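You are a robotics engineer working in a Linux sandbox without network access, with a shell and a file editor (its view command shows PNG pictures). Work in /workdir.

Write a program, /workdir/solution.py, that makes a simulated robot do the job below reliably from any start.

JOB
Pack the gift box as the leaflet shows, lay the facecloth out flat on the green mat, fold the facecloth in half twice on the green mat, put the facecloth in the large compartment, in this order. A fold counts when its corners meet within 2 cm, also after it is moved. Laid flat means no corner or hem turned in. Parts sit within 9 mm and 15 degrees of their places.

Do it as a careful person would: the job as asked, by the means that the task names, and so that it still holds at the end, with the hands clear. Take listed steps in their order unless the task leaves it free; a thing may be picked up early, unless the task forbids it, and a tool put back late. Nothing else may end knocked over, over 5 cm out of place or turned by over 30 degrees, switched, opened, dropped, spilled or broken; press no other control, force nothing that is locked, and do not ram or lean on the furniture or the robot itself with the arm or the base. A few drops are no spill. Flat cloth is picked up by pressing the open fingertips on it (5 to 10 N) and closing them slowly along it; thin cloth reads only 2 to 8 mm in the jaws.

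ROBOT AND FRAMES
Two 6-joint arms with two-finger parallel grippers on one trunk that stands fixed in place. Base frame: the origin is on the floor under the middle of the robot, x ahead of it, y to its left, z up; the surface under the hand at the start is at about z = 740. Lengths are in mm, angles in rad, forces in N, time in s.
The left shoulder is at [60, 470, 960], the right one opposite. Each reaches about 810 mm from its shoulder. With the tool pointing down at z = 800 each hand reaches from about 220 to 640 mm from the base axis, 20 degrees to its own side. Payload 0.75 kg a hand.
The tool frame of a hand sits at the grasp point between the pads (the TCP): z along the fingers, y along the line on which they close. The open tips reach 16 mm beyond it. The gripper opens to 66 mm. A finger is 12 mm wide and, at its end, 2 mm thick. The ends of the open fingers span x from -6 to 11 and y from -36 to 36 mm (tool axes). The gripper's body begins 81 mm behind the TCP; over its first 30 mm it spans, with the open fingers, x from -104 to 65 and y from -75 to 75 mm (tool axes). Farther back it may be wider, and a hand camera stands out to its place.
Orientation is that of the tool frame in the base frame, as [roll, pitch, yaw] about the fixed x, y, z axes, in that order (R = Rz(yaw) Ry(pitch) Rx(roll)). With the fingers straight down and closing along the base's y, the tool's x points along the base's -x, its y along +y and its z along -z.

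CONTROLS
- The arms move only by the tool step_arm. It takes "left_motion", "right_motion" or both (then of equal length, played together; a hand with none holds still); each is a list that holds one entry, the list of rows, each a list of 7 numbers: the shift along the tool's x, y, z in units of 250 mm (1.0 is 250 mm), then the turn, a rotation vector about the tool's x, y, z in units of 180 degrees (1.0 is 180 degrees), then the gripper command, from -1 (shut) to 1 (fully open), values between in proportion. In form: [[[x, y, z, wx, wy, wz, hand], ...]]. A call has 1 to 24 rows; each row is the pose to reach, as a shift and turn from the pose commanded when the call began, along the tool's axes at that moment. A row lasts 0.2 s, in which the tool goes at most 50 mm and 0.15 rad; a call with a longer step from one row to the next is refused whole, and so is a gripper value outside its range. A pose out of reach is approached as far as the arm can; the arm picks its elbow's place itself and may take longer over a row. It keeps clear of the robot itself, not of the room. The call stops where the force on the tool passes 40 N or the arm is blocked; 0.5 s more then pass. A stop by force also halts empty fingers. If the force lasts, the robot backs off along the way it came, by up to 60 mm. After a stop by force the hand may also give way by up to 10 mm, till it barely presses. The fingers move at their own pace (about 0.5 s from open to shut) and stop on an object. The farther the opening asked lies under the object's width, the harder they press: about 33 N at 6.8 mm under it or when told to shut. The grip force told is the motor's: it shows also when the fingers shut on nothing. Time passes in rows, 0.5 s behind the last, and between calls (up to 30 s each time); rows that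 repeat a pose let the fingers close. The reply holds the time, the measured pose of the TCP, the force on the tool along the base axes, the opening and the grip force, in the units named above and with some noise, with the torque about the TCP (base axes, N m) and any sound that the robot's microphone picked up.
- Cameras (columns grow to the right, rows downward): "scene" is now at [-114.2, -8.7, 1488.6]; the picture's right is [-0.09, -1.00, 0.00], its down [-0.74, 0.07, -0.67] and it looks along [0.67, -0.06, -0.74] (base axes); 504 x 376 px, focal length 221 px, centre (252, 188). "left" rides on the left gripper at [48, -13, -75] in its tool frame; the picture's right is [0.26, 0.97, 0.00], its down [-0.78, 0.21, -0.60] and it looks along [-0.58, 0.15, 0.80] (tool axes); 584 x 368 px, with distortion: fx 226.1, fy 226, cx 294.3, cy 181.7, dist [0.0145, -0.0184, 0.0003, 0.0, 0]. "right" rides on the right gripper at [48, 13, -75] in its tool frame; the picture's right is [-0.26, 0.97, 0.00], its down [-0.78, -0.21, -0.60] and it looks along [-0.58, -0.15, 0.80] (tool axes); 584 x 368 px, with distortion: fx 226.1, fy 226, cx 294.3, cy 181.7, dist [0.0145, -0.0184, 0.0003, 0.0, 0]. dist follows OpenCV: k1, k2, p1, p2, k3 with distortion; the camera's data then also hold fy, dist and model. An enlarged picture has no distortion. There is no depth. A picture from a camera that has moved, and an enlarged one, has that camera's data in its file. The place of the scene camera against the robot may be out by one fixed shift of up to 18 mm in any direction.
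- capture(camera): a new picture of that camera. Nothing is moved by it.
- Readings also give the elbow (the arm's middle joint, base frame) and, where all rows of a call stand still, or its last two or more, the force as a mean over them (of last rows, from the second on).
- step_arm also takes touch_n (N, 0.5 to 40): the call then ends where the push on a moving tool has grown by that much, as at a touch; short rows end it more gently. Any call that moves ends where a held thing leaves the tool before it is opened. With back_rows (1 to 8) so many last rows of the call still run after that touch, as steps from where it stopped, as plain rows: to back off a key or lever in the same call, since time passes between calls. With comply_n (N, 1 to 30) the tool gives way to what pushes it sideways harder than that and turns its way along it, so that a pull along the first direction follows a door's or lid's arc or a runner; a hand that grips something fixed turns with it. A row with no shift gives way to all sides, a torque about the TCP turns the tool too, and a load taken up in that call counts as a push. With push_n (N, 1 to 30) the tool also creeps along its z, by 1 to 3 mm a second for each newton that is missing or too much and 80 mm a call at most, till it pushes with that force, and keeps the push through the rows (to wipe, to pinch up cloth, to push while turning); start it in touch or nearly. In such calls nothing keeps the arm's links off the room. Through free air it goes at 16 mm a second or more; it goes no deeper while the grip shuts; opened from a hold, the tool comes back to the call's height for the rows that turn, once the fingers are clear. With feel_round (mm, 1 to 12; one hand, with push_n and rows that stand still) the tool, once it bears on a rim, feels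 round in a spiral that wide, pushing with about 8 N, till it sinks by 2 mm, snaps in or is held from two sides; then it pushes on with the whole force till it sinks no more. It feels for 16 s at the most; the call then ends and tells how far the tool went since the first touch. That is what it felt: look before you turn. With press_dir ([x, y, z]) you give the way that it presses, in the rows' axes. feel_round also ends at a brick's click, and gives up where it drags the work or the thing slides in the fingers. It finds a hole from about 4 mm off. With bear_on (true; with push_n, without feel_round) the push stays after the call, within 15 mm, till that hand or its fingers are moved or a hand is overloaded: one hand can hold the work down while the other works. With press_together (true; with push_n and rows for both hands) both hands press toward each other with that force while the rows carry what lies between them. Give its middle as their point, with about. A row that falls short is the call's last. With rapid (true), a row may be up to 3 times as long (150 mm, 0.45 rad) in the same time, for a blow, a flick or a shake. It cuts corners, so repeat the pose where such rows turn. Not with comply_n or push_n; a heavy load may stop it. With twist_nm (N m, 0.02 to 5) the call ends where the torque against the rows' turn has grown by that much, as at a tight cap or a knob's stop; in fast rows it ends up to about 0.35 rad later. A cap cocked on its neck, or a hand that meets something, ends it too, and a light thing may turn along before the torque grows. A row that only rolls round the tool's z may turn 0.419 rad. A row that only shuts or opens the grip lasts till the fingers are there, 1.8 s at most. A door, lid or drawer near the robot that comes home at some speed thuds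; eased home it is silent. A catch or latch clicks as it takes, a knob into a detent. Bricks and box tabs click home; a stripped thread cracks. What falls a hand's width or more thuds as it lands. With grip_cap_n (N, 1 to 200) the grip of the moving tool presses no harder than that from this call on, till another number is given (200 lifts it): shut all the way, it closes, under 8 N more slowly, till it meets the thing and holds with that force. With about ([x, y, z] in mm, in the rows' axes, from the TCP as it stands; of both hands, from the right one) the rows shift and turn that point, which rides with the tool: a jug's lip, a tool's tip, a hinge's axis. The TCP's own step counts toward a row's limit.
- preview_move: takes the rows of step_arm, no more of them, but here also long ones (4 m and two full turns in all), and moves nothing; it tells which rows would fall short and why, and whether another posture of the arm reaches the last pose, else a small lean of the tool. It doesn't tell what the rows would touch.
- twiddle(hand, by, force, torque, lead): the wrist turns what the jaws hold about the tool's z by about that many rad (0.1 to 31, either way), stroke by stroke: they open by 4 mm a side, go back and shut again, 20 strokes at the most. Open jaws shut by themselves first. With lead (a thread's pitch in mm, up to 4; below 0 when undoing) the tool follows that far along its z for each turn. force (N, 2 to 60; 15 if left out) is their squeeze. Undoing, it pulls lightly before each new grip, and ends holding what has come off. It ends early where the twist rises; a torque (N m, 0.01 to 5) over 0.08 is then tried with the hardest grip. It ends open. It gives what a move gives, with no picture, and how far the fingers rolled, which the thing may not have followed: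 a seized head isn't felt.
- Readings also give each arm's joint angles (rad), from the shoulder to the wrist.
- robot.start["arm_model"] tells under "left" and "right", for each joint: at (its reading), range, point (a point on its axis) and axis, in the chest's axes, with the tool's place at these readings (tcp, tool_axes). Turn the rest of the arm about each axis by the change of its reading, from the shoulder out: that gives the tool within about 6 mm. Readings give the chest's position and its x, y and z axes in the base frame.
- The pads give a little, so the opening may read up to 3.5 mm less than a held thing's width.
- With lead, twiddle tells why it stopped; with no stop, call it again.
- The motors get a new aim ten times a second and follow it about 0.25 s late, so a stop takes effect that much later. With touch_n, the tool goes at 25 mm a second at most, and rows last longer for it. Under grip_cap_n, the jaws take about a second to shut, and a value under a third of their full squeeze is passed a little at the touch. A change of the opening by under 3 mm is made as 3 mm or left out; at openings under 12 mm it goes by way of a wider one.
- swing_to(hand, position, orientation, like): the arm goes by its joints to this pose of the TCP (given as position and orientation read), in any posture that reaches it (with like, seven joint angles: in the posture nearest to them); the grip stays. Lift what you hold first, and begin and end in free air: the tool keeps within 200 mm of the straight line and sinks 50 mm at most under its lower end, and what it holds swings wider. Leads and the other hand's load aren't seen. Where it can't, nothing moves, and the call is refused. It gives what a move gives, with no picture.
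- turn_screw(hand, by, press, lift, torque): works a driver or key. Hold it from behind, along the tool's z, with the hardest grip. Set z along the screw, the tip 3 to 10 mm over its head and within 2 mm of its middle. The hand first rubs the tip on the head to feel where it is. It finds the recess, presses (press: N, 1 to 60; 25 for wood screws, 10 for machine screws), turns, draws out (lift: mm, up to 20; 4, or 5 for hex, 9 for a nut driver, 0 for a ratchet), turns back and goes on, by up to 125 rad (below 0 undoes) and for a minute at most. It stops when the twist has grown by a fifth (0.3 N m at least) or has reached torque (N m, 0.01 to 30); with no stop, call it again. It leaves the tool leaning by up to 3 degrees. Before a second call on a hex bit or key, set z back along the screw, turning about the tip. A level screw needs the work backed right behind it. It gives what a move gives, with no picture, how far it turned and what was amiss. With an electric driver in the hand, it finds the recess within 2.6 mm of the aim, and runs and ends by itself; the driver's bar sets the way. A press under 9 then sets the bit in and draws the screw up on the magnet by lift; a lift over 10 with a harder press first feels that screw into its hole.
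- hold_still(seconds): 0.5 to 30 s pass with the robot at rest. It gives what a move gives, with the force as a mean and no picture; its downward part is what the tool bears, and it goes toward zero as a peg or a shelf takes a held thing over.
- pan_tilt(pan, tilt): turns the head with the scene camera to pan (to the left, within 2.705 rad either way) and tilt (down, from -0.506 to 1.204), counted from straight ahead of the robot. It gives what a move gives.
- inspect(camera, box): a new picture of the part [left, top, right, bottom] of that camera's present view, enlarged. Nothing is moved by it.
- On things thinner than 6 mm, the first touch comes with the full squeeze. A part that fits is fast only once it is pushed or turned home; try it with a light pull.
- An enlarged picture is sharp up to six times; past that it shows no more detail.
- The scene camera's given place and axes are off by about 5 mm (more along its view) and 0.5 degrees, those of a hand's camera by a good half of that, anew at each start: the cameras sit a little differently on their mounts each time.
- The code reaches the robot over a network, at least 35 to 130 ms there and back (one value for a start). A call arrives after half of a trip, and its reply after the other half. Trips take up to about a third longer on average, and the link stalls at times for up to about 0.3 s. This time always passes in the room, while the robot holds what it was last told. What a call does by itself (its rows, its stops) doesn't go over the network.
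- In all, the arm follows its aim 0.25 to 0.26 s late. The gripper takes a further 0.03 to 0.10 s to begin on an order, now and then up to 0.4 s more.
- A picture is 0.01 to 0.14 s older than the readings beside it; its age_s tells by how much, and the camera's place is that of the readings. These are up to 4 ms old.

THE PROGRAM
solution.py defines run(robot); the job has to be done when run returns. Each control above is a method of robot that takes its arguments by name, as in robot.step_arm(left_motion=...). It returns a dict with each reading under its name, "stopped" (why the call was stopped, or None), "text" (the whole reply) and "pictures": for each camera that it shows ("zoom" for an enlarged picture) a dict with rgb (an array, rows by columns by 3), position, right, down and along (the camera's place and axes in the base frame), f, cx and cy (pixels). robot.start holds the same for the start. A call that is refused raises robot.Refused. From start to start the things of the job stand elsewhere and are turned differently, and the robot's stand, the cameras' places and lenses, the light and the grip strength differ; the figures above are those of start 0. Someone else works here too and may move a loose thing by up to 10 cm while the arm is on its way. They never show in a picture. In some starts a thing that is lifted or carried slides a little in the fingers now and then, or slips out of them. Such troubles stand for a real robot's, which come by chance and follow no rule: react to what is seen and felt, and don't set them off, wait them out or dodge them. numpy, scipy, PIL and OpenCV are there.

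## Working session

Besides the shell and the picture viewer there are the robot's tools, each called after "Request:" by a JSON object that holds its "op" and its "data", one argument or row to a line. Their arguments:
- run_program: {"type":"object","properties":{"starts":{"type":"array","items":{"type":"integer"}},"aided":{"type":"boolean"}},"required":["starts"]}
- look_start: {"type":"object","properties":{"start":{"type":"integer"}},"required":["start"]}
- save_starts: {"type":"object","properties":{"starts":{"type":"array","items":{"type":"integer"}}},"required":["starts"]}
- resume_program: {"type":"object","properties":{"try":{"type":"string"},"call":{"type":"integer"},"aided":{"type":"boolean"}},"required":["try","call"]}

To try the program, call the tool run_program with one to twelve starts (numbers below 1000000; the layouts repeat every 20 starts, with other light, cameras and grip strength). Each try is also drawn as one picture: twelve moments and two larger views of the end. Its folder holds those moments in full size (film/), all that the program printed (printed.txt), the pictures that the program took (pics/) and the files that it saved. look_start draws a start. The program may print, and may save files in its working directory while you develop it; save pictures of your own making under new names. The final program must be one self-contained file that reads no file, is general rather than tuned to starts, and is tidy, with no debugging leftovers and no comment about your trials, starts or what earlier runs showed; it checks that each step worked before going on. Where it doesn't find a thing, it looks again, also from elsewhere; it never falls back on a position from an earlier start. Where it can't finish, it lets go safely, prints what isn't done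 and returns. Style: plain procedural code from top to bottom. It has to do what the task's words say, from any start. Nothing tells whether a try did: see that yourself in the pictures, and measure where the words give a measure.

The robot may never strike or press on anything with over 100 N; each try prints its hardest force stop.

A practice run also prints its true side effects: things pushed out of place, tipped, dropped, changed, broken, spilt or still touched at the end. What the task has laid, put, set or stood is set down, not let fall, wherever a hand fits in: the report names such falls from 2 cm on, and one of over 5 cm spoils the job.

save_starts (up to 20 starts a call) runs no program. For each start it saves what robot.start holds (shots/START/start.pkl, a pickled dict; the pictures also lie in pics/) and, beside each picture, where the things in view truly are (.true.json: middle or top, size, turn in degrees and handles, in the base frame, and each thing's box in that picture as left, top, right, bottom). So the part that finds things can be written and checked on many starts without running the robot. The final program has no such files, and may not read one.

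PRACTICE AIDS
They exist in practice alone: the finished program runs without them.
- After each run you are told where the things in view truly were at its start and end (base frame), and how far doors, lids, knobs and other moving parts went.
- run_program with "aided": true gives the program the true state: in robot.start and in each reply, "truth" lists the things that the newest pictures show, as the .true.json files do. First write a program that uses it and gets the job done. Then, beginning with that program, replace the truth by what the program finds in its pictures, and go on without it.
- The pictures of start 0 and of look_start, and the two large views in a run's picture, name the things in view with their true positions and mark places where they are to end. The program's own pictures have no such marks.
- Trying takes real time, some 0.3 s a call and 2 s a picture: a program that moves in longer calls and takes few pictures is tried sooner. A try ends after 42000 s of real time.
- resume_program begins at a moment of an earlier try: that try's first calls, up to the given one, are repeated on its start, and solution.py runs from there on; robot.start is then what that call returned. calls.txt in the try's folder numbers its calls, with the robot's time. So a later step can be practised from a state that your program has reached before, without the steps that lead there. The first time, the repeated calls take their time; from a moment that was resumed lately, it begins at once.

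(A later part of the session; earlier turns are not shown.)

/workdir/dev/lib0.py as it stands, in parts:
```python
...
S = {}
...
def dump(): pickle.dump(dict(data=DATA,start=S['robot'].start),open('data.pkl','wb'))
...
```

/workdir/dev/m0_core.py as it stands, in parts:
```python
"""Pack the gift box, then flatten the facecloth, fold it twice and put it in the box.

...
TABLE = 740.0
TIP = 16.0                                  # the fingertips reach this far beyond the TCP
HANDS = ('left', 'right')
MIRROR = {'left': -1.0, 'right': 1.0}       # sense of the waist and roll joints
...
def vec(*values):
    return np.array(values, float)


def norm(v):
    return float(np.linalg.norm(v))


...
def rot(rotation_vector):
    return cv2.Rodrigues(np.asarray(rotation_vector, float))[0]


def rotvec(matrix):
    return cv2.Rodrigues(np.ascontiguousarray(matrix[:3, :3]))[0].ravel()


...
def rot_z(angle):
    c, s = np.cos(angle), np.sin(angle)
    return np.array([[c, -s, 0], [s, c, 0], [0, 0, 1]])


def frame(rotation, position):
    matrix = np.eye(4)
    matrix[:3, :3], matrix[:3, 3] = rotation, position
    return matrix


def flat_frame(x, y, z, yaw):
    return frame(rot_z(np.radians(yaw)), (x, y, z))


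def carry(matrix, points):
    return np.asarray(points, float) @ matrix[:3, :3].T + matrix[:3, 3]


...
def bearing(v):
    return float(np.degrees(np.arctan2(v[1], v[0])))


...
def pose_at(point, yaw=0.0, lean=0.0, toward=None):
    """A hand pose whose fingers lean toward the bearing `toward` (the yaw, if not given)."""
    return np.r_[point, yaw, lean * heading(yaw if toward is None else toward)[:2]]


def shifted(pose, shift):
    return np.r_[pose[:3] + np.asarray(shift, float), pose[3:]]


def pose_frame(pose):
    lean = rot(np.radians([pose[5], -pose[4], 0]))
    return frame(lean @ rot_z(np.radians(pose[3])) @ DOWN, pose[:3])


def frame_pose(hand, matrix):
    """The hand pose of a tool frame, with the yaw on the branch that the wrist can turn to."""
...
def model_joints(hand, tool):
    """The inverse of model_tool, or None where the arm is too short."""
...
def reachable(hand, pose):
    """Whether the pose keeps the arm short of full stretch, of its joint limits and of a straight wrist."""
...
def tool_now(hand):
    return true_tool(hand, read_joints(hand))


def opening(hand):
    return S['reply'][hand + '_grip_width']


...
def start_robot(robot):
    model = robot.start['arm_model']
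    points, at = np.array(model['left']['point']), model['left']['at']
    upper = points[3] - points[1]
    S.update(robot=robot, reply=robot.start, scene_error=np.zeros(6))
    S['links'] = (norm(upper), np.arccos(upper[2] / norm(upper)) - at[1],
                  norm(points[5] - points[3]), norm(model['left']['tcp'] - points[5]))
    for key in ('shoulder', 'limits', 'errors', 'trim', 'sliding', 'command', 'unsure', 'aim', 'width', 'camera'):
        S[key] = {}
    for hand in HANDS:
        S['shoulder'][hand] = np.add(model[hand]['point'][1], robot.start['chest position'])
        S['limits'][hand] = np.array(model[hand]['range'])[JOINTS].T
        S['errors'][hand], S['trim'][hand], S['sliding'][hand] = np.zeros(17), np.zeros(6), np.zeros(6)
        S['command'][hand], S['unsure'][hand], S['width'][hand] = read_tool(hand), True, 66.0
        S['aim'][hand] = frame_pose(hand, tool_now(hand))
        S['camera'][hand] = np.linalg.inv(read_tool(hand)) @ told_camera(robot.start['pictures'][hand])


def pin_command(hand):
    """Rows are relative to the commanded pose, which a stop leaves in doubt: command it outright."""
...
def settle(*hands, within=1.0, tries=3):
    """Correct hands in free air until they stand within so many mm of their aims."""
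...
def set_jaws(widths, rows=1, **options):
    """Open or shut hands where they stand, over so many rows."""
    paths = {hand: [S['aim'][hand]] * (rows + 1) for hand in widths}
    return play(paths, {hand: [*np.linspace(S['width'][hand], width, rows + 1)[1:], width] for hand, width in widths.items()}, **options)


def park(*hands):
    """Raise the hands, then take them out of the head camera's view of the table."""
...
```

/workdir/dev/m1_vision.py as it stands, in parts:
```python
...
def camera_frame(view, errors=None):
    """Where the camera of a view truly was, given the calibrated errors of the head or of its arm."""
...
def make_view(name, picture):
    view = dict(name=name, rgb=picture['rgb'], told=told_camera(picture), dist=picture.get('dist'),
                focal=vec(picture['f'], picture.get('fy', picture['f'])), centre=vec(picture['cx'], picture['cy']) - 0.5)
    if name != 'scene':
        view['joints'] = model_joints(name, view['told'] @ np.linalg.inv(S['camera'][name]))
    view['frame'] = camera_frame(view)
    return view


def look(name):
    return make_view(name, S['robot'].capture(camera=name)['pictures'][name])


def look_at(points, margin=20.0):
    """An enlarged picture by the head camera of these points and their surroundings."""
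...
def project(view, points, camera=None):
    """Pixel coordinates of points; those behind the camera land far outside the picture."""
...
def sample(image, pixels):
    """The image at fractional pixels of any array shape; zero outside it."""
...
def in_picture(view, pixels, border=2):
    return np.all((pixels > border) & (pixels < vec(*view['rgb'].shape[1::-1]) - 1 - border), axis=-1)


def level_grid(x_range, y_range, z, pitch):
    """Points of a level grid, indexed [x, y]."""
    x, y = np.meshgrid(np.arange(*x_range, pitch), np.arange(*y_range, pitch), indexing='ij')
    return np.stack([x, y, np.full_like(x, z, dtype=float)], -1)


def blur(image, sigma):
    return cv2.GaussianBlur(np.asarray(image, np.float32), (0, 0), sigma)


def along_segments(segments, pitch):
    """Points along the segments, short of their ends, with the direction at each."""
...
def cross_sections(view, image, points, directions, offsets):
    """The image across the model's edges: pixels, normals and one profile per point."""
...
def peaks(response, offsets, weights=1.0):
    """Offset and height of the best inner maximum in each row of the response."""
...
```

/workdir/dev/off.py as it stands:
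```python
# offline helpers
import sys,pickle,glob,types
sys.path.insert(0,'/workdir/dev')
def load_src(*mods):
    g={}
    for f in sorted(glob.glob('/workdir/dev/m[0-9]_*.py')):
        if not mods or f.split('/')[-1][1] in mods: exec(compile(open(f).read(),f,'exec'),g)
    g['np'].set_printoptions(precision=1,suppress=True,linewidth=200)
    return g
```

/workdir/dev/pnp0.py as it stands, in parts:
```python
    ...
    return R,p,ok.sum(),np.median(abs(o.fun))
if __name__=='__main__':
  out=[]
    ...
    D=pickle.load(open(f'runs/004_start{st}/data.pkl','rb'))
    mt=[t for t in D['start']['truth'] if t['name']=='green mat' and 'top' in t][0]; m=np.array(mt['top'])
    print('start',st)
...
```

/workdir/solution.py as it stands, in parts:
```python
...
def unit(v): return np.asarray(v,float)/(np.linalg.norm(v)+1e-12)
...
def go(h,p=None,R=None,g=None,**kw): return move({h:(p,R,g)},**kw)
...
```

```bash
cd /workdir; cat > dev/t2.py <<'E'
from off import *
globals().update(load_src())
def finger_hulls(w):
    shape=np.array([(x,y,z) for z,xs,y1 in((16,(-6,6),2),(-20,(-10,13),17),(-50,(-16,19),34),(-68,(-16,19),40)) for x in xs for y in (0,y1)],float)
    return [(shape+(0,w/2,0))*(1,s,1) for s in(1,-1)]
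ims=[]
for st,idx in ((0,4),(0,16),(9,4),(13,16)):
    D=pickle.load(open(f'runs/004_start{st}/data.pkl','rb')); start_robot(types.SimpleNamespace(start=D['start']))
    d=D['data'][idx]; h='left' if d['tag']=='L' else 'right'; v=make_view(h,d['pic'])
    im=(255*(v['rgb']/255.)**0.55).astype(np.uint8); im=cv2.resize(im,None,fx=1.5,fy=1.5)
    for P in finger_hulls(66):
        uv=project(v,P,S['camera'][h])*1.5
        for k in range(4):
            cv2.polylines(im,[uv[[4*k,4*k+1,4*k+3,4*k+2]].astype(np.int32)],True,(255,0,255))
        for k in range(4): cv2.polylines(im,[uv[k::4].astype(np.int32)],False,(0,255,255))
    ims.append(im)
cv2.imwrite('v/a.png',np.vstack([np.hstack(ims[:2]),np.hstack(ims[2:])])[...,::-1])
E
python3 dev/t2.py
```

```text
(no output)
```

View /workdir/v/a.png

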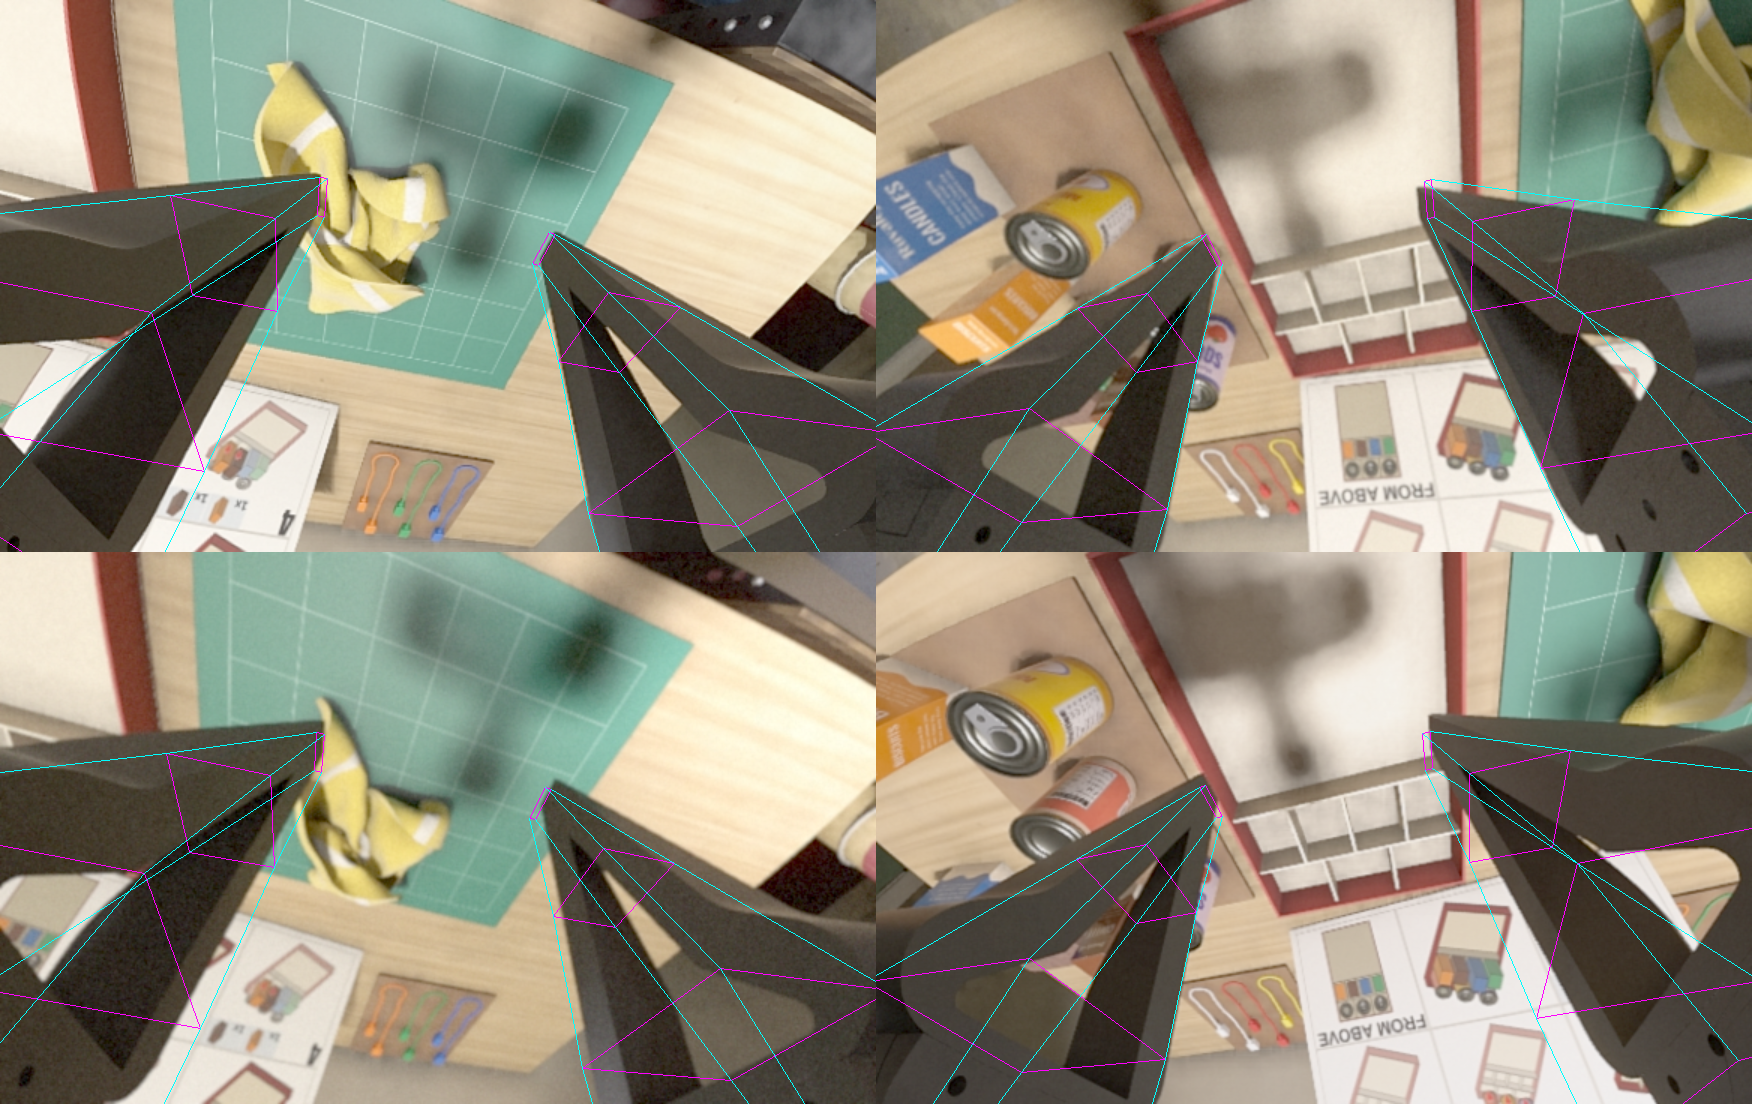

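```bash
cd /workdir; cat >> dev/m1_vision.py <<'E'


def finger_points(width):
    """Corner points of the two fingers in the tool frame, at this opening."""
    shape = vec(*[(x, y + width / 2, z) for z, xs, thick in FINGER for x in xs for y in (0, thick)])
    return shape, shape * (1, -1, 1)


def hull_mask(view, points, grow=0, camera=None):
    mask = np.zeros(view['rgb'].shape[:2], np.uint8)
    outline = cv2.convexHull(np.round(project(view, points, camera) * 8).astype(np.int32))
    cv2.fillConvexPoly(mask, outline, 1, shift=3)
    if grow:
        cv2.polylines(mask, [outline], True, 1, 2 * grow, shift=3)
    return mask > 0


def clear_of_fingers(view):
    """The pixels that a hand camera's own fingers leave free."""
    clear = np.ones(view['rgb'].shape[:2], bool)
    if view['name'] != 'scene':
        errors = S['errors'][view['name']]
        camera = frame(rot(errors[14:]), errors[11:14]) @ S['camera'][view['name']]
        for finger in finger_points(view['width']):
            clear &= ~hull_mask(view, finger, 10, camera)
    return clear


def log_colour(view, sigma=0.7):
    return np.log(blur(view['rgb'], sigma) + 8)


def greenness(view, sigma=0.7):
    """log(green / red): high on the mat, near zero on wood and cloth, low on the red box."""
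    colour = log_colour(view, sigma)
    return colour[..., 1] - colour[..., 0]


def search_places(scorings, centre, reach, yaws, pitch=4.0):
    """Try a model at every place around `centre`; returns scores [yaw, x, y] and the places.

    A scoring is (view, image, model points, weights): the image is summed over the points.
    """
    count = int(reach / pitch)
    scores = np.zeros((len(yaws), 2 * count + 1, 2 * count + 1), np.float32)
    for view, image, points, weights in scorings:
        pad = int(np.hypot(points[:, 0], points[:, 1]).max() / pitch) + 2
        half = (count + pad + 0.5) * pitch
        for z in np.unique(points[:, 2]):
            grid = level_grid(*[(c - half + pitch / 2, c + half) for c in centre[:2]], z, pitch)
            layer, chosen = sample(image, project(view, grid)), points[:, 2] == z
            for k, yaw in enumerate(yaws):
                cells = np.round(points[chosen] @ rot_z(np.radians(yaw)).T / pitch).astype(int) + pad
                for (i, j, _), weight in zip(cells, weights[chosen]):
                    scores[k] += weight * layer[i:i + 2 * count + 1, j:j + 2 * count + 1]
    offsets = np.arange(-count, count + 1) * pitch
    return scores, (np.asarray(yaws, float), centre[0] + offsets, centre[1] + offsets)


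def best_place(scores, axes):
    k, i, j = np.unravel_index(scores.argmax(), scores.shape)
    return vec(axes[1][i], axes[2][j], axes[0][k]), float(scores[k, i, j])
E
python3 - <<'E'
p='/workdir/dev/m1_vision.py'; s=open(p).read()
s=s.replace("""        view['joints'] = model_joints(name, view['told'] @ np.linalg.inv(S['camera'][name]))
""","""        view['joints'] = model_joints(name, view['told'] @ np.linalg.inv(S['camera'][name]))
        view['width'] = opening(name)
""")
open(p,'w').write(s)
p='/workdir/dev/m0_core.py'; s=open(p).read()
s=s.replace("HANDS = (","FINGER = [(16, (-6, 6), 2), (-20, (-9, 13), 17), (-50, (-13, 20), 34), (-68, (-14, 20), 40)]   # z, x span, thickness\nHANDS = (",1)
open(p,'w').write(s)
E
cat > dev/m2_calib.py <<'E'


# ---------------------------------------------------------------- mat, box and calibration

MAT_HALF, MAT_TOP = 175.0, TABLE + 4
BOX_LONG, BOX_WIDE, BOX_TOP, BOX_FLOOR, WALL = 167.5, 103.5, TABLE + 40, TABLE + 3, 3.0
DIVIDER_TOP, DIVIDER_X = TABLE + 33, (29.5, 97.0)
ARM_DOUBT = np.r_[np.radians([1.2, 0.6, 0.6, 3, 3, 3]), 5, 5, 3, np.radians([0.3, 0.3]), 2, 2, 2, np.radians([0.3] * 3)]
SCENE_DOUBT = np.r_[10, 10, 10, np.radians([0.5] * 3)]


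def rectangle(half_x, half_y, z):
    """The sides of a level rectangle, anticlockwise."""
    corners = [(half_x, -half_y, z), (half_x, half_y, z), (-half_x, half_y, z), (-half_x, -half_y, z)]
    return list(zip(corners, corners[1:] + corners[:1]))


def place_frame(place):
    """The frame of a thing that lies flat at [x, y, yaw]; its z stays that of the room."""
    return flat_frame(place[0], place[1], 0, place[2])


def find_mat(view):
    """Rough place of the mat: a green square with no green round it."""
    inside, outside = (along_segments(rectangle(MAT_HALF + d, MAT_HALF + d, MAT_TOP), 25)[0] for d in (-8, 8))
    green = np.clip((greenness(view, 1.0) - 0.25) * 5, -1, 1)
    weights = np.r_[np.ones(len(inside)), -np.ones(len(outside))] / (2 * len(inside))
    return best_place(*search_places([(view, green, np.r_[inside, outside], weights)], (450, 130), 260, np.arange(-24, 25, 1.5)))


def find_box(view, near=(450, -170), reach=260):
    """Rough place of the box: red walls round a floor that is not red."""
    walls = np.concatenate([along_segments(rectangle(BOX_LONG - 2, BOX_WIDE - 2, z), 20)[0] for z in (TABLE + 12, TABLE + 32)])
    floor = level_grid((-100, 20), (-50, 51), BOX_FLOOR, 25).reshape(-1, 3)
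    red = np.clip((-greenness(view, 1.0) - 0.35) * 3, 0, 1)
    weights = np.r_[np.full(len(walls), 1 / len(walls)), np.full(len(floor), -1 / len(floor))]
    return best_place(*search_places([(view, red, np.r_[walls, floor], weights)], near, reach, np.arange(-30, 31, 1.5)))


def landmark_edges(name, eye):
    """Edges of the mat or box as (kind, points, directions) in its frame, as seen from `eye` in that frame.

    A step edge has the green of the mat, or the red of the box, on its left as seen from the eye.
    """
    if name == 'mat':
        lines = [pair for g in range(-150, 151, 50)
                 for pair in (((g, -150, MAT_TOP), (g, 150, MAT_TOP)), ((-150, g, MAT_TOP), (150, g, MAT_TOP)))]
        return [('grid', *along_segments(lines, 10)), ('green', *along_segments(rectangle(MAT_HALF, MAT_HALF, MAT_TOP), 10))]
    outer, inner = (BOX_LONG, BOX_WIDE), (BOX_LONG - WALL, BOX_WIDE - WALL)
    steps = []
    for k, (a, b) in enumerate(rectangle(*outer, BOX_TOP)):
        from_outside = np.cross(np.subtract(b, a), eye - a)[2] < 0
        steps.append(rectangle(*inner, BOX_TOP)[k][::-1] if from_outside else (a, b))
    side = BOX_WIDE - WALL - 3
    dividers = [((x, -side, DIVIDER_TOP), (x, side, DIVIDER_TOP)) for x in DIVIDER_X]
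    dividers += [((DIVIDER_X[0] + 4, y, DIVIDER_TOP), (DIVIDER_X[1] - 4, y, DIVIDER_TOP)) for y in (-50, 0, 50)]
    dividers += [((DIVIDER_X[1] + 4, y, DIVIDER_TOP), (BOX_LONG - 8, y, DIVIDER_TOP)) for y in (-33.3, 33.3)]
    return [('red', *along_segments(steps, 8)), ('divider', *along_segments(dividers, 8))]


def match_landmark(view, name, place, search):
    """Look `search` pixels to either side of the landmark's edges: (points, pixels, normals) of those found."""
    matrix = place_frame(place)
    if 'colour' not in view:
        view['colour'], view['clear'] = np.dstack([blur(view['rgb'][..., 1], 0.7), greenness(view)]), clear_of_fingers(view)
    offsets = np.arange(-search - 4, search + 4.1, 0.5)
    inner, found = offsets[8:-8], []
    for kind, points, directions in landmark_edges(name, carry(np.linalg.inv(matrix), view['frame'][:3, 3])):
        pixels, normals, profile = cross_sections(view, view['colour'], carry(matrix, points), directions @ matrix[:3, :3].T, offsets)
        level, tint = np.log(profile[..., 0] + 8), profile[..., 1]
        left, right = tint[:, 1:-15], tint[:, 15:-1]
        if kind in ('grid', 'divider'):
            response = level[:, 8:-8] - np.maximum(level[:, 1:-15], level[:, 15:-1])
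            if kind == 'grid':
                response *= np.minimum(left, right) > 0.2
            shape = profile[:, 8:-8, 0] * (response > 0.03)
        else:
            sense = 1 if kind == 'green' else -1
            response = sense * (left - right) * (sense * left > 0.3) * (sense * right < 0.45) / 5
            shape = abs(profile[:, 10:-6, 0] - profile[:, 6:-10, 0]) * (response > 0.05)
        offset, height = peaks(shape * np.maximum(response, 0) ** 0.25, inner)
        pixels = pixels + normals * offset[:, None]
        good = (height > 0) & in_picture(view, pixels, 6) & (sample(view['clear'], pixels) > 0.9)
        if kind in ('grid', 'divider') and search > 9:
            good[:] = False
        found.append((points[good], pixels[good], normals[good]))
    return [np.concatenate(parts) for parts in zip(*found)]


def edge_gaps(view, camera, place, match):
    points, pixels, normals = match
    return np.sum((project(view, carry(place_frame(place), points), camera) - pixels) * normals, axis=1)


def robust_fit(gaps, start, doubt, scale, centre=None, rounds=4):
    """Gauss-Newton fit with Cauchy weights on the gaps and a normal prior on the parameters."""
    x = np.array(start, float)
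    centre = x.copy() if centre is None else centre
    for _ in range(rounds):
        base = gaps(x)
        slopes = np.stack([(gaps(x + 1e-3 * doubt[k] * np.eye(len(x))[k]) - base) / 1e-3 for k in range(len(x))], axis=1)
        weights = 1 / (scale ** 2 + base ** 2)
        x = x - doubt * np.linalg.solve(slopes.T * weights @ slopes + np.eye(len(x)), slopes.T @ (weights * base) + (x - centre) / doubt)
    return x


def align_view(view, names, spread):
    """Match a view with the landmarks from a rough camera pose; keeps the matches in the view."""
    told = view['frame']
    pivot = (told @ np.linalg.inv(S['camera'][view['name']]))[:3, 3] if view['name'] != 'scene' else told[:3, 3]

    def moved(x):
        return frame(rot(x[3:]), pivot - rot(x[3:]) @ pivot + x[:3]) @ told

    x = np.zeros(6)
    for search in [s for s in (45, 32, 22, 14, 9, 6, 4, 3) if s <= spread]:
        view['matches'] = {name: match_landmark(view, name, S[name], search) for name in names}
        x = robust_fit(lambda x: np.concatenate([edge_gaps(view, moved(x), S[name], m) for name, m in view['matches'].items()]),
                       x, np.r_[[4.0] * 3, [0.03] * 3], search / 3, np.zeros(6), 3)
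        view['frame'] = moved(x)
    gaps = np.concatenate([edge_gaps(view, view['frame'], S[name], m) for name, m in view['matches'].items()])
    return int(np.sum(abs(gaps) < 1)), len(gaps)


def adjust(views):
    """Fit both arms, the head camera, the mat and the box to the matches of all views at once."""
    def unpack(x):
        return dict(left=x[:17], right=x[17:34], scene=x[34:40], mat=x[40:43], box=x[43:46])

    def gaps(x):
        values, result = unpack(x), []
        for view in views:
            camera = camera_frame(view, values[view['name']])
            result += [edge_gaps(view, camera, values[name], match) for name, match in view['matches'].items()]
        return np.concatenate(result)

    start = np.r_[S['errors']['left'], S['errors']['right'], S['scene_error'], S['mat'], S['box']]
    doubt = np.r_[ARM_DOUBT, ARM_DOUBT, SCENE_DOUBT, [100.0] * 6]
    for scale in (6.0, 1.0):
        start = robust_fit(gaps, start, doubt, scale, np.r_[np.zeros(40), start[40:]], 3)
    values = unpack(start)
    S.update(errors={hand: values[hand] for hand in HANDS}, scene_error=values['scene'], mat=values['mat'], box=values['box'])
    for view in views:
        view['frame'] = camera_frame(view)
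    return float(np.median(abs(gaps(start))))
E
cat > dev/t3.py <<'E'
from off import *
import time
globals().update(load_src())
def draw(v,names,sc=1.5):
    im=cv2.resize((255*(v['rgb']/255.)**0.7).astype(np.uint8),None,fx=sc,fy=sc,interpolation=cv2.INTER_CUBIC)
    for n in names:
        M=place_frame(S[n])
        for kind,P,_ in landmark_edges(n,carry(np.linalg.inv(M),v['frame'][:3,3])):
            for u in (project(v,carry(M,P))+.5)*sc-.5: cv2.circle(im,tuple(np.round(u*8).astype(int).tolist()),6,(0,0,255),-1,cv2.LINE_AA,3)
    return im
if __name__=='__main__':
  out={}
  for st in (0,9,13,18):
    D=pickle.load(open(f'runs/004_start{st}/data.pkl','rb')); start_robot(types.SimpleNamespace(start=D['start']))
    T={t['name']:t for t in D['start']['truth'] if 'centre' in t}
    t0=time.time()
    whole=make_view('scene',D['start']['pictures']['scene'])
    S['mat'],sm=find_mat(whole); S['box'],sb=find_box(whole)
    print(st,'mat',S['mat'],sm,T['green mat']['centre'],T['green mat']['yaw'],'box',S['box'],sb,T['gift box']['centre'],time.time()-t0)
    views=[make_view('scene',D['data'][0]['pic'])]
    print(align_view(views[0],['mat'],14)); print(adjust(views))
    seen={'left':0,'right':0}
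    for i,d in enumerate(D['data']):
        if d['tag']=='L' or d['tag']=='R' and 22<=i<=25:
            h='left' if d['tag']=='L' else 'right'; S['reply']=d['r']; v=make_view(h,d['pic'])
            n=align_view(v,['mat'],45 if seen[h]<1 else 22 if seen[h]<3 else 9); seen[h]+=1
            print(h[0],n,end=' ')
            if n[0]>0.6*n[1]: views.append(v)
            if seen[h]<4: adjust(views)
    print(adjust(views),time.time()-t0)
    for h in HANDS: e=S['errors'][h]; print(np.degrees(e[:6]),e[6:9],np.degrees(e[9:11]),e[11:14],np.degrees(e[14:]))
    print(S['scene_error'][:3],np.degrees(S['scene_error'][3:]),S['mat'])
    out[st]={k:v for k,v in S.items() if k!='robot'}
    S['box']=np.r_[S['mat'][:2]+np.subtract(T['gift box']['centre'],T['green mat']['centre'])[:2],T['gift box']['yaw']+90]
    if st==13:
        ims=[draw(make_view('scene',D['data'][1]['pic']),['box'],2.2)[:809]]+[draw(make_view('right',D['data'][i]['pic']),['box'],2.2) for i in (19,)]
        cv2.imwrite('v/a.png',np.hstack([i[:809] for i in ims])[...,::-1])
  pickle.dump(out,open('v/cal.pkl','wb'))
E
python3 dev/t3.py
```

```text
0 mat [458.   94.    1.5] 0.8197245597839355 [446.0, 97.0, 742.0] -89.0 box [ 486. -238.    0.] 0.13749997317790985 [451.0, -225.0, 760.0] 0.1853787899017334
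(463, 470)
0.12565055301625
l (303, 308) l (268, 270) l (208, 219) l (203, 208) l (208, 218) l (224, 225) l (192, 192) l (191, 193) l (150, 150) l (154, 155) l (157, 157) l (191, 192) r (218, 234) r (137, 143) r (190, 206) r (248, 272) 0.19138188559965041 3.475886821746826
[-1.5  0.3  0.   3.9  2.6  0.5] [ 1.9  2.4 -0.2] [-0.5 -0.3] [-0.7  1.4  4.4] [-0.1  0.1 -0. ]
[-0.1  0.2 -0.2  1.9  1.3 -0.6] [ 1.4 -4.1 -0.1] [-0.1 -0.4] [ 5.5  2.6 -0.1] [ 0.  0. -0.]
[-13.2   6.7 -12.2] [-0.1 -0.1 -0.1] [440.2  98.    1.4]
9 mat [406.  126.   -1.5] 0.7679558992385864 [390.0, 136.0, 742.0] -91.0 box [ 422.  -198.    -1.5] 0.286159485578537 [401.0, -175.0, 760.0] 0.1984729766845703
(433, 436)
0.13102574061370298
l (289, 289) l (232, 237) l (181, 199) l (182, 195) l (219, 221) l (237, 238) l (225, 225) l (226, 226) l (155, 155) l (159, 159) l (149, 149) l (202, 202) r (249, 259) r (171, 188) r (74, 78) r (169, 187) 0.18702876274710634 3.4880447387695312
[-0.5  0.6 -0.3  1.5  0.5  2.7] [ 2.7 -0.1  1.1] [-0.5 -0.2] [-1.4  0.9  2.3] [-0.  -0.3 -0. ]
[-0.3 -0.2  0.4  1.1 -1.9 -1. ] [-2.1 -1.4  1.3] [ 0.1 -0. ] [0.1 2.8 0.7] [-0.  -0.2 -0. ]
[ -3.1   6.3 -10.3] [0.1 0.3 0.4] [391.1 135.7  -1.4]
13 mat [498.  138.   -1.5] 0.7730746269226074 [491.0, 144.0, 742.0] -91.0 box [ 514.  -190.     1.5] 0.24364113807678223 [501.0, -175.0, 760.0] 0.17961788177490234
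(468, 474)
0.13572584003634597
l (282, 284) l (243, 248) l (203, 211) l (176, 187) l (228, 230) l (221, 228) l (167, 168) l (168, 168) l (137, 138) l (146, 149) l (165, 167) l (193, 194) r (266, 270) r (171, 175) r (173, 181) r (239, 259) 0.16039017872568218 3.476369619369507
[ 0.5  0.4 -0.2 -1.6  0.1  1.4] [ 0.3 -0.2  0.4] [-0.  -0.3] [-0.5 -1.5 -3. ] [ 0.1 -0.1 -0. ]
[ 0.5 -0.  -0.5 -0.3 -1.1  0.4] [-0.3 -1.3  0.5] [0.2 0.2] [-1.2 -0.6  2.2] [-0.2 -0.5  0. ]
[  0.2   6.3 -12.2] [ 0.2 -0.   0.1] [492.  145.6  -1.4]
18 mat [462. 222.   3.] 0.841921329498291 [446.0, 197.0, 742.0] -87.0 box [ 466.  -110.     1.5] 0.14556266367435455 [445.0, -123.0, 760.0] 0.17502617835998535
(446, 455)
0.16060217277742544
l (268, 268) l (222, 222) l (184, 197) l (175, 198) l (227, 230) l (223, 228) l (194, 194) l (192, 193) l (182, 182) l (126, 126) l (124, 124) l (208, 209) r (232, 241) r (141, 149) r (143, 156) r (253, 254) 0.18712192078026035 3.3210976123809814
[ 0.6  0.6 -0.1 -3.9  0.3 -1.5] [-2.1  0.5  1.9] [ 0.1 -0.4] [ 0.1 -0.7 -0.7] [-0.  -0.2  0. ]
[-0.3 -0.2 -0.3  2.4 -0.  -1.6] [1.3 2.7 0.9] [0.2 0.4] [-2.6 -1.3  1.4] [ 0.1 -0.2 -0. ]
[  2.1 -11.2 -12. ] [-0.1  0.5 -0.2] [445.7 203.2   3.9]
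```

View /workdir/v/a.png

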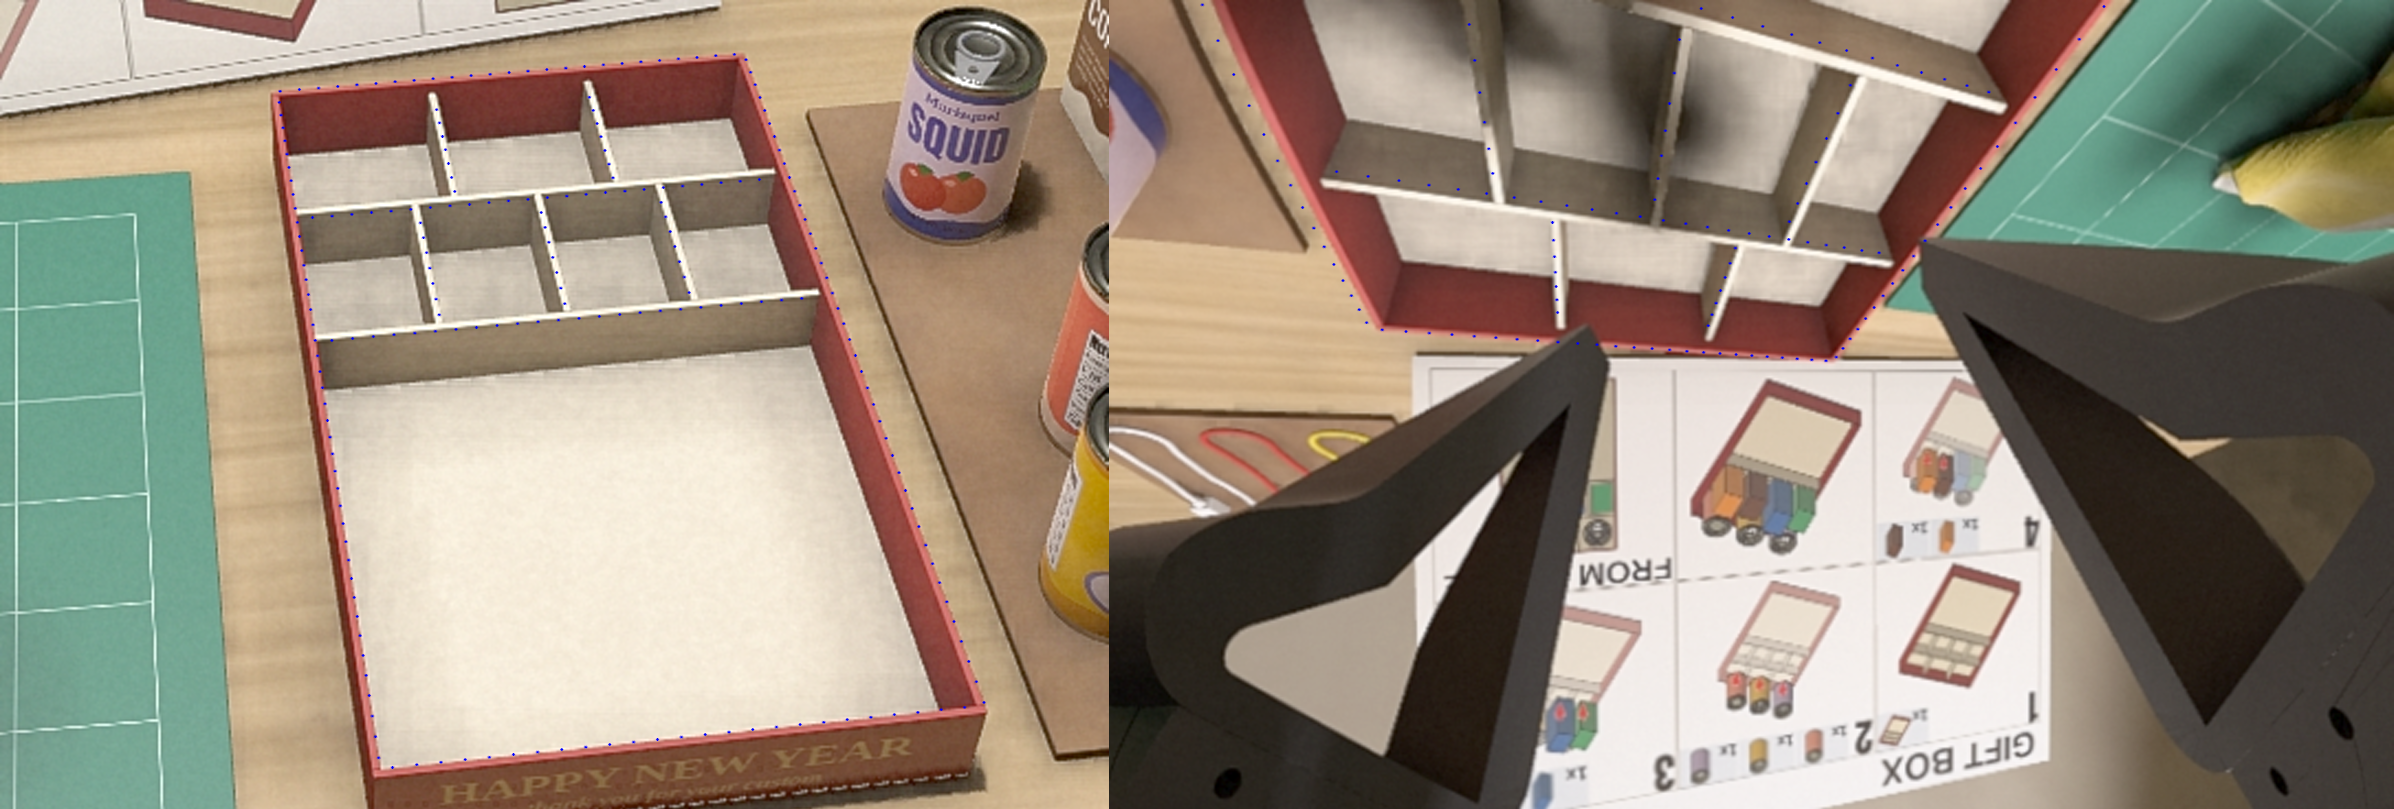

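```bash
cd /workdir; cat > dev/t4.py <<'E'
from off import *
G=load_src(); globals().update(G)
cal=pickle.load(open('v/cal.pkl','rb'))
src=open('dev/m2_calib.py').read()
def setdims(d):
    G.update(BOX_LONG=d[0],BOX_WIDE=d[1],WALL=d[2],BOX_TOP=d[3],DIVIDER_TOP=d[4],DIVIDER_X=(d[5],d[6]))
for st in (0,9,13,18):
    D=pickle.load(open(f'runs/004_start{st}/data.pkl','rb')); S.update(cal[st])
    T={t['name']:t for t in D['start']['truth'] if 'centre' in t}
    sv=make_view('scene',D['data'][1]['pic'])
    S['box'],sb=find_box(sv); print(S['box'],sb)
    dims=np.array([167.5,103.5,3,780,776,29.5,97,50,33.3,0]); setdims(dims)
    views=[sv]
    for i in (16,17,18,19,20,21,26):
        S['reply']=D['data'][i]['r']; views.append(make_view('right',D['data'][i]['pic']))
    def deform(P,d0,d):
        P=P.copy(); rim=abs(P[:,2]-d0[3])<0.1; x,y=P[:,0].copy(),P[:,1].copy()
        for ax,k in ((0,0),(1,1)):
            a=abs(P[:,ax]); s=np.sign(P[:,ax])
            o=rim&(abs(a-d0[k])<1e-6); n=rim&(abs(a-d0[k]+d0[2])<1e-6)
            P[o,ax]=s[o]*d[k]; P[n,ax]=s[n]*(d[k]-d[2])
        P[rim,2]=d[3]; P[~rim,2]=d[4]
        for k in (5,6): P[~rim&(abs(x-d0[k])<1e-6),0]=d[k]
        for k,v in ((7,50),(8,33.3)): m=~rim&(abs(abs(y)-v)<1e-6); P[m,1]=np.sign(y[m])*d[k]
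        return P
    for it in range(3):
        for v in views: n=align_view(v,['box'],22 if it==0 else 6)
        d0=dims.copy()
        def gaps(x):
            r=[]
            for k,v in enumerate(views):
                e=x[10+6*k:16+6*k]; C=frame(rot(e[3:])@v['frame'][:3,:3],v['frame'][:3,3]+e[:3]); m=v['matches']['box']
                r.append(edge_gaps(v,C,S['box'],(deform(m[0],d0,x[:10]),m[1],m[2])))
            return np.concatenate(r)
        x=robust_fit(gaps,np.r_[dims,np.zeros(6*len(views))],np.r_[[5.]*10,np.tile([.4,.4,.4,.002,.002,.002],len(views))],0.5,rounds=5)
        dims=x[:10]; setdims(dims)
        if it<2:
            for v in views: v['frame']=camera_frame(v)
    print(st,dims,np.median(abs(gaps(x))))
E
python3 dev/t4.py
```

```text
[ 446. -222.    0.] 0.5884968042373657
0 [167.2 103.4   3.2 779.9 775.9  30.6  99.8  50.8  33.9   0. ] 0.197488072750541
[ 402. -174.    0.] 0.8027809262275696
9 [167.8 104.1   4.2 778.7 776.6  29.5  98.4  50.7  33.7   0. ] 0.1871122430818862
[ 502. -174.    0.] 0.8144418001174927
13 [167.5 103.6   3.5 779.3 775.7  30.5  99.6  50.8  33.8   0. ] 0.1793258876692146
[ 450.  -118.     1.5] 0.6519548892974854
18 [167.5 103.7   3.4 779.2 775.7  30.3  99.5  50.8  33.9   0. ] 0.20373778510261004
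```

```bash
cd /workdir; python3 - <<'E'
p='/workdir/dev/m2_calib.py'; s=open(p).read()
s=s.replace("TABLE + 33, (29.5, 97.0)","TABLE + 36, (30.5, 99.5)").replace("(-50, 0, 50)]","(-50.75, 0, 50.75)]").replace("(-33.3, 33.3)]","(-33.8, 33.8)]")
s+='''

def on_mat(x, y, z=MAT_TOP):
    return carry(place_frame(S['mat']), (x, y, z))


def in_box(x, y, z=BOX_FLOOR):
    return carry(place_frame(S['box']), (x, y, z))


def look_at_mat():
    return look_at([on_mat(x, y) for x in (-MAT_HALF, MAT_HALF) for y in (-MAT_HALF, MAT_HALF)], 35)


def look_at_box():
    return look_at([in_box(x, y, z) for x in (-BOX_LONG, BOX_LONG) for y in (-BOX_WIDE, BOX_WIDE) for z in (TABLE, BOX_TOP)], 35)


def within_reach(hand, pose):
    """The pose, drawn toward the shoulder as far as needed for the arm to reach it."""
    pose = np.array(pose, float)
    for _ in range(40):
        if reachable(hand, pose):
            break
        pose[:2] += 10 * unit(S['shoulder'][hand][:2] - pose[:2])
    return pose


def calibrate():
    """Find the mat and the box, then fit the errors of both arms and all cameras to pictures of them."""
    for hand in HANDS:
        pin_command(hand)
    park(*HANDS)
    for pan, tilt in ((-0.1, 0.8), (0.15, 0.9), (-0.3, 0.9)):
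        S['reply'] = S['robot'].pan_tilt(pan=pan, tilt=tilt)
        S['head'] = look('scene')
        S['mat'], score = find_mat(S['head'])
        if score > 0.4:
            break
    else:
        raise RuntimeError('the green mat was not found')
    S['box'] = vec(S['mat'][0], S['mat'][1] - 310, 0)
    views = [look_at_mat()]
    align_view(views[0], ['mat'], 22)
    adjust(views)
    S['box'], score = find_box(look_at([(200, -450, TABLE), (700, 100, TABLE), (200, 100, TABLE), (700, -450, TABLE)]))
    if score < 0.25:
        raise RuntimeError('the gift box was not found')
    views.append(look_at_box())
    align_view(views[1], ['box'], 14)
    adjust(views)
    stations = {
        'left': [pose_at(on_mat(-120, 0, TABLE + 240), 0), pose_at(on_mat(-170, -90, TABLE + 140), 25),
                 pose_at(on_mat(-190, 90, TABLE + 110), -10, 20, 70), pose_at(on_mat(-60, 140, TABLE + 130), -90),
                 pose_at(on_mat(70, 130, TABLE + 140), -150), pose_at(on_mat(30, -40, TABLE + 170), -45, 25),
                 pose_at(on_mat(-150, 30, TABLE + 380), -20, 10)],
        'right': [pose_at(on_mat(-150, -190, TABLE + 230), 55, 10), pose_at(on_mat(-160, -110, TABLE + 140), 25, 25, 60),
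                  pose_at(on_mat(-90, -170, TABLE + 130), 115, 20, 60), pose_at(in_box(10, 0, TABLE + 160), 10, 10),
                  pose_at(in_box(-40, 50, TABLE + 190), -70), pose_at(in_box(-190, -30, TABLE + 190), 15),
                  pose_at(in_box(-30, -190, TABLE + 230), 90)]}
    for hand in HANDS:
        taken = 0
        for station in stations[hand]:
            station = within_reach(hand, station)
            go(hand, [shifted(S['aim'][hand], max(0, station[2] - S['aim'][hand][2]) * UP), station] if taken else station)
            view = look(hand)
            names = ['mat'] if hand == 'left' or taken == 0 else ['mat', 'box']
            close, found = align_view(view, names, (45, 22, 14, 9)[min(taken, 3)])
            if close > max(50, 0.6 * found):
                views.append(view)
                adjust(views)
                taken += 1
                S['aim'][hand] = frame_pose(hand, tool_now(hand))
        if taken < 4:
            raise RuntimeError(f'the {hand} hand could not be calibrated')
        park(hand)
    for view in views:
        align_view(view, list(view['matches']), 4)
    return adjust(views)
'''
open(p,'w').write(s)
E
cat > dev/harness.py <<'E'


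# ======== dev harness
import pickle, time, os, traceback
np.set_printoptions(precision=1, suppress=True, linewidth=220)
H = dict(calls=0, views=[], truth=None, t0=time.time(), log=open('log.txt', 'w'))
def log(*a):
    print(f"[{H['calls']} {S['reply'].get('clock',0):.0f}s {time.time()-H['t0']:.0f}r]", *a, file=H['log'], flush=True)
class Rec:
    def __init__(s, r): s.r = r; s.start = r.start; s.Refused = r.Refused; s.see(r.start)
    def see(s, x):
        if x.get('truth'):
            H['truth'] = H['truth'] or {}
            for t in x['truth']: H['truth'][t['name'] + ('' if 'centre' in t else '_top')] = t
    def __getattr__(s, n):
        def f(**k):
            H['calls'] += 1
            x = getattr(s.r, n)(**k); s.see(x)
            if x.get('stopped'): log('STOP', n, x['stopped'])
            for line in x.get('text', '').split('\n'):
                if 'sound' in line or 'short' in line: log('TEXT', line[:200])
            return x
        return f
_make_view = make_view
def make_view(name, picture):
    v = _make_view(name, picture)
    H['views'].append(dict(call=H['calls'], view=dict(v), truth=truth_all(), tools={h: tool_now(h) for h in HANDS}, widths={h: opening(h) for h in HANDS}, tag=H.get('tag'),
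                           mat=S.get('mat'), box=S.get('box')))
    return v
def gauge():
    if 'gauge' in S: return S['gauge']
    return np.eye(4)
def set_gauge():
    T = H['truth']
    if not T: return
    a, b = np.array(T['green mat']['centre']), np.array(T['gift box']['centre'])
    R = rot_z(np.radians(bearing(S['mat'][:2] - S['box'][:2]) - bearing(a - b)))
    S['gauge'] = frame(R, np.r_[(S['mat'][:2] + S['box'][:2]) / 2 - (R @ (a + b) / 2)[:2], 0])
    log('gauge', S['gauge'][:3, 3], np.degrees(rotvec(R)), 'dist err', norm(S['mat'][:2] - S['box'][:2]) - norm((a - b)[:2]))
def truth_all():
    out = {}
    for n, t in (H['truth'] or {}).items():
        t = dict(t)
        for k in ('centre', 'own_corners', 'corners'):
            if k in t: t[k] = carry(gauge(), t[k])
        if 'yaw' in t: t['yaw'] += np.degrees(rotvec(gauge())[2])
        out[n] = t
    return out
def corners(): return truth_all()['facecloth']['own_corners']
def cloth_log(tag=''):
    if not H['truth']: return
    c = corners(); log('cloth', tag, np.round(c).astype(int).tolist(), 'sides', np.round([norm(c[i] - c[i - 1]) for i in (1, 2, 3, 0)]).astype(int).tolist(), H['truth']['facecloth']['lies_open'])
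def show(tag, h):
    log(tag, h, 'aim', S['aim'][h], 'err', tool_now(h)[:3, 3] - S['aim'][h][:3], 'F', S['reply'][h + '_ft_force'], 'w', opening(h), S['reply'][h + '_finger_force'])
def ckpt(name):
    S['reply'] = S['robot'].hold_still(seconds=0.5)
    pickle.dump(({k: v for k, v in S.items() if k != 'robot'}, H['calls'], H['truth']), open(f'ck_{name}.pkl', 'wb')); log('CKPT', name, H['calls'])
def begin(robot):
    """fresh start, or the checkpoint whose readings equal robot.start"""
    robot = Rec(robot)
    if robot.start.get('clock', 0) == 0:
        start_robot(robot); return None
    import glob
    for f in sorted(glob.glob('/workdir/runs/*/ck_*.pkl'), reverse=True):
        s, calls, truth = pickle.load(open(f, 'rb'))
        r = s['reply']
        if abs(r['clock'] - robot.start['clock']) < 0.3 and all(norm(np.subtract(r[h + '_position'], robot.start[h + '_position'])) < 0.5 for h in HANDS):
            S.update(s); S['robot'] = robot; S['reply'] = robot.start; H['calls'] = calls; H['truth'] = {**(truth or {}), **(H['truth'] or {})} or None; log('resumed', f); return f
    raise Exception('no checkpoint')
def run(robot):
    try:
        experiment(begin(robot))
    except Exception:
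        log(traceback.format_exc()); print(traceback.format_exc()[-600:])
    pickle.dump(dict(views=H['views'], S={k: v for k, v in S.items() if k != 'robot'}), open('data.pkl', 'wb'))
    log('end')
E
cat > dev/b.sh <<'E'
#!/bin/bash
# build dev solution: modules + harness + experiment file
cd /workdir; cat dev/m[0-9]_*.py dev/harness.py "$@" > solution.py; python3 -m py_compile solution.py && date
E
chmod +x dev/b.sh
cat > dev/x_common.py <<'E'

def pinch(hand, point, yaw, width=44, lean=0, toward=None, press=7, approach=70):
    pose = pose_at(vec(point[0], point[1], MAT_TOP), yaw, lean, toward)
    z = pose_frame(pose)[:3, 2]
    pose = shifted(pose, -TIP * z + 6 * np.sin(np.radians(lean)) * UP)
    go(hand, [shifted(pose, (approach + 50) * UP), shifted(pose, approach * UP)], width); settle(hand, within=2, tries=1)
    go(hand, shifted(pose, 10 * UP), step=20); show('low', hand)
    go(hand, shifted(pose, -press * UP), step=6); show('press', hand)
    set_jaws({hand: 0}, rows=8); show('shut', hand)
    return pose
E
cat > dev/x1.py <<'E'
def experiment(resumed):
    if not resumed:
        log('calib', calibrate()); set_gauge()
        for h in HANDS: e=S['errors'][h]; log(np.degrees(e[:6]),e[6:9],np.degrees(e[9:11]),e[11:14],np.degrees(e[14:]))
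        ckpt('cal')
    H['tag']='mat'; look_at_mat(); cloth_log()
    c=corners(); ctr=truth_all()['facecloth']['centre']
    k=np.argmax([norm((x-ctr)[:2]) for x in c]); d=unit((ctr-c[k])*(1,1,0))
    pinch('left',c[k]+18*d,bearing(d)); H['tag']='hand'; look('left'); cloth_log()
    P=on_mat(-90,0,1170); yaw=-40
    top=within_reach('left',pose_at(P,yaw))
    go('left',[shifted(S['aim']['left'],(0,0,150)),top],step=25); show('hang','left')
    ckpt('hang')
    for yaw in (-130,-70,-10,50):
        go('left',np.r_[top[:3],yaw,0,0]); H['tag']='hang'; look_at([top[:3],top[:3]-(0,0,420)],60); cloth_log(str(yaw))
    go('left',np.r_[top[:3],-40,0,0])
    a=within_reach('left',pose_at(on_mat(100,0,1120),-40,30)); 
    go('left',[a,pose_at(on_mat(60,0,1040),-40,20),pose_at(on_mat(-230,0,800),-20,0)],step=20); cloth_log('laid')
    set_jaws({'left':40}); park('left'); H['tag']='mat'; look_at_mat(); cloth_log('released')
E
dev/b.sh dev/x_common.py dev/x1.py
```

```text
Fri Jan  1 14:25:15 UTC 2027
```

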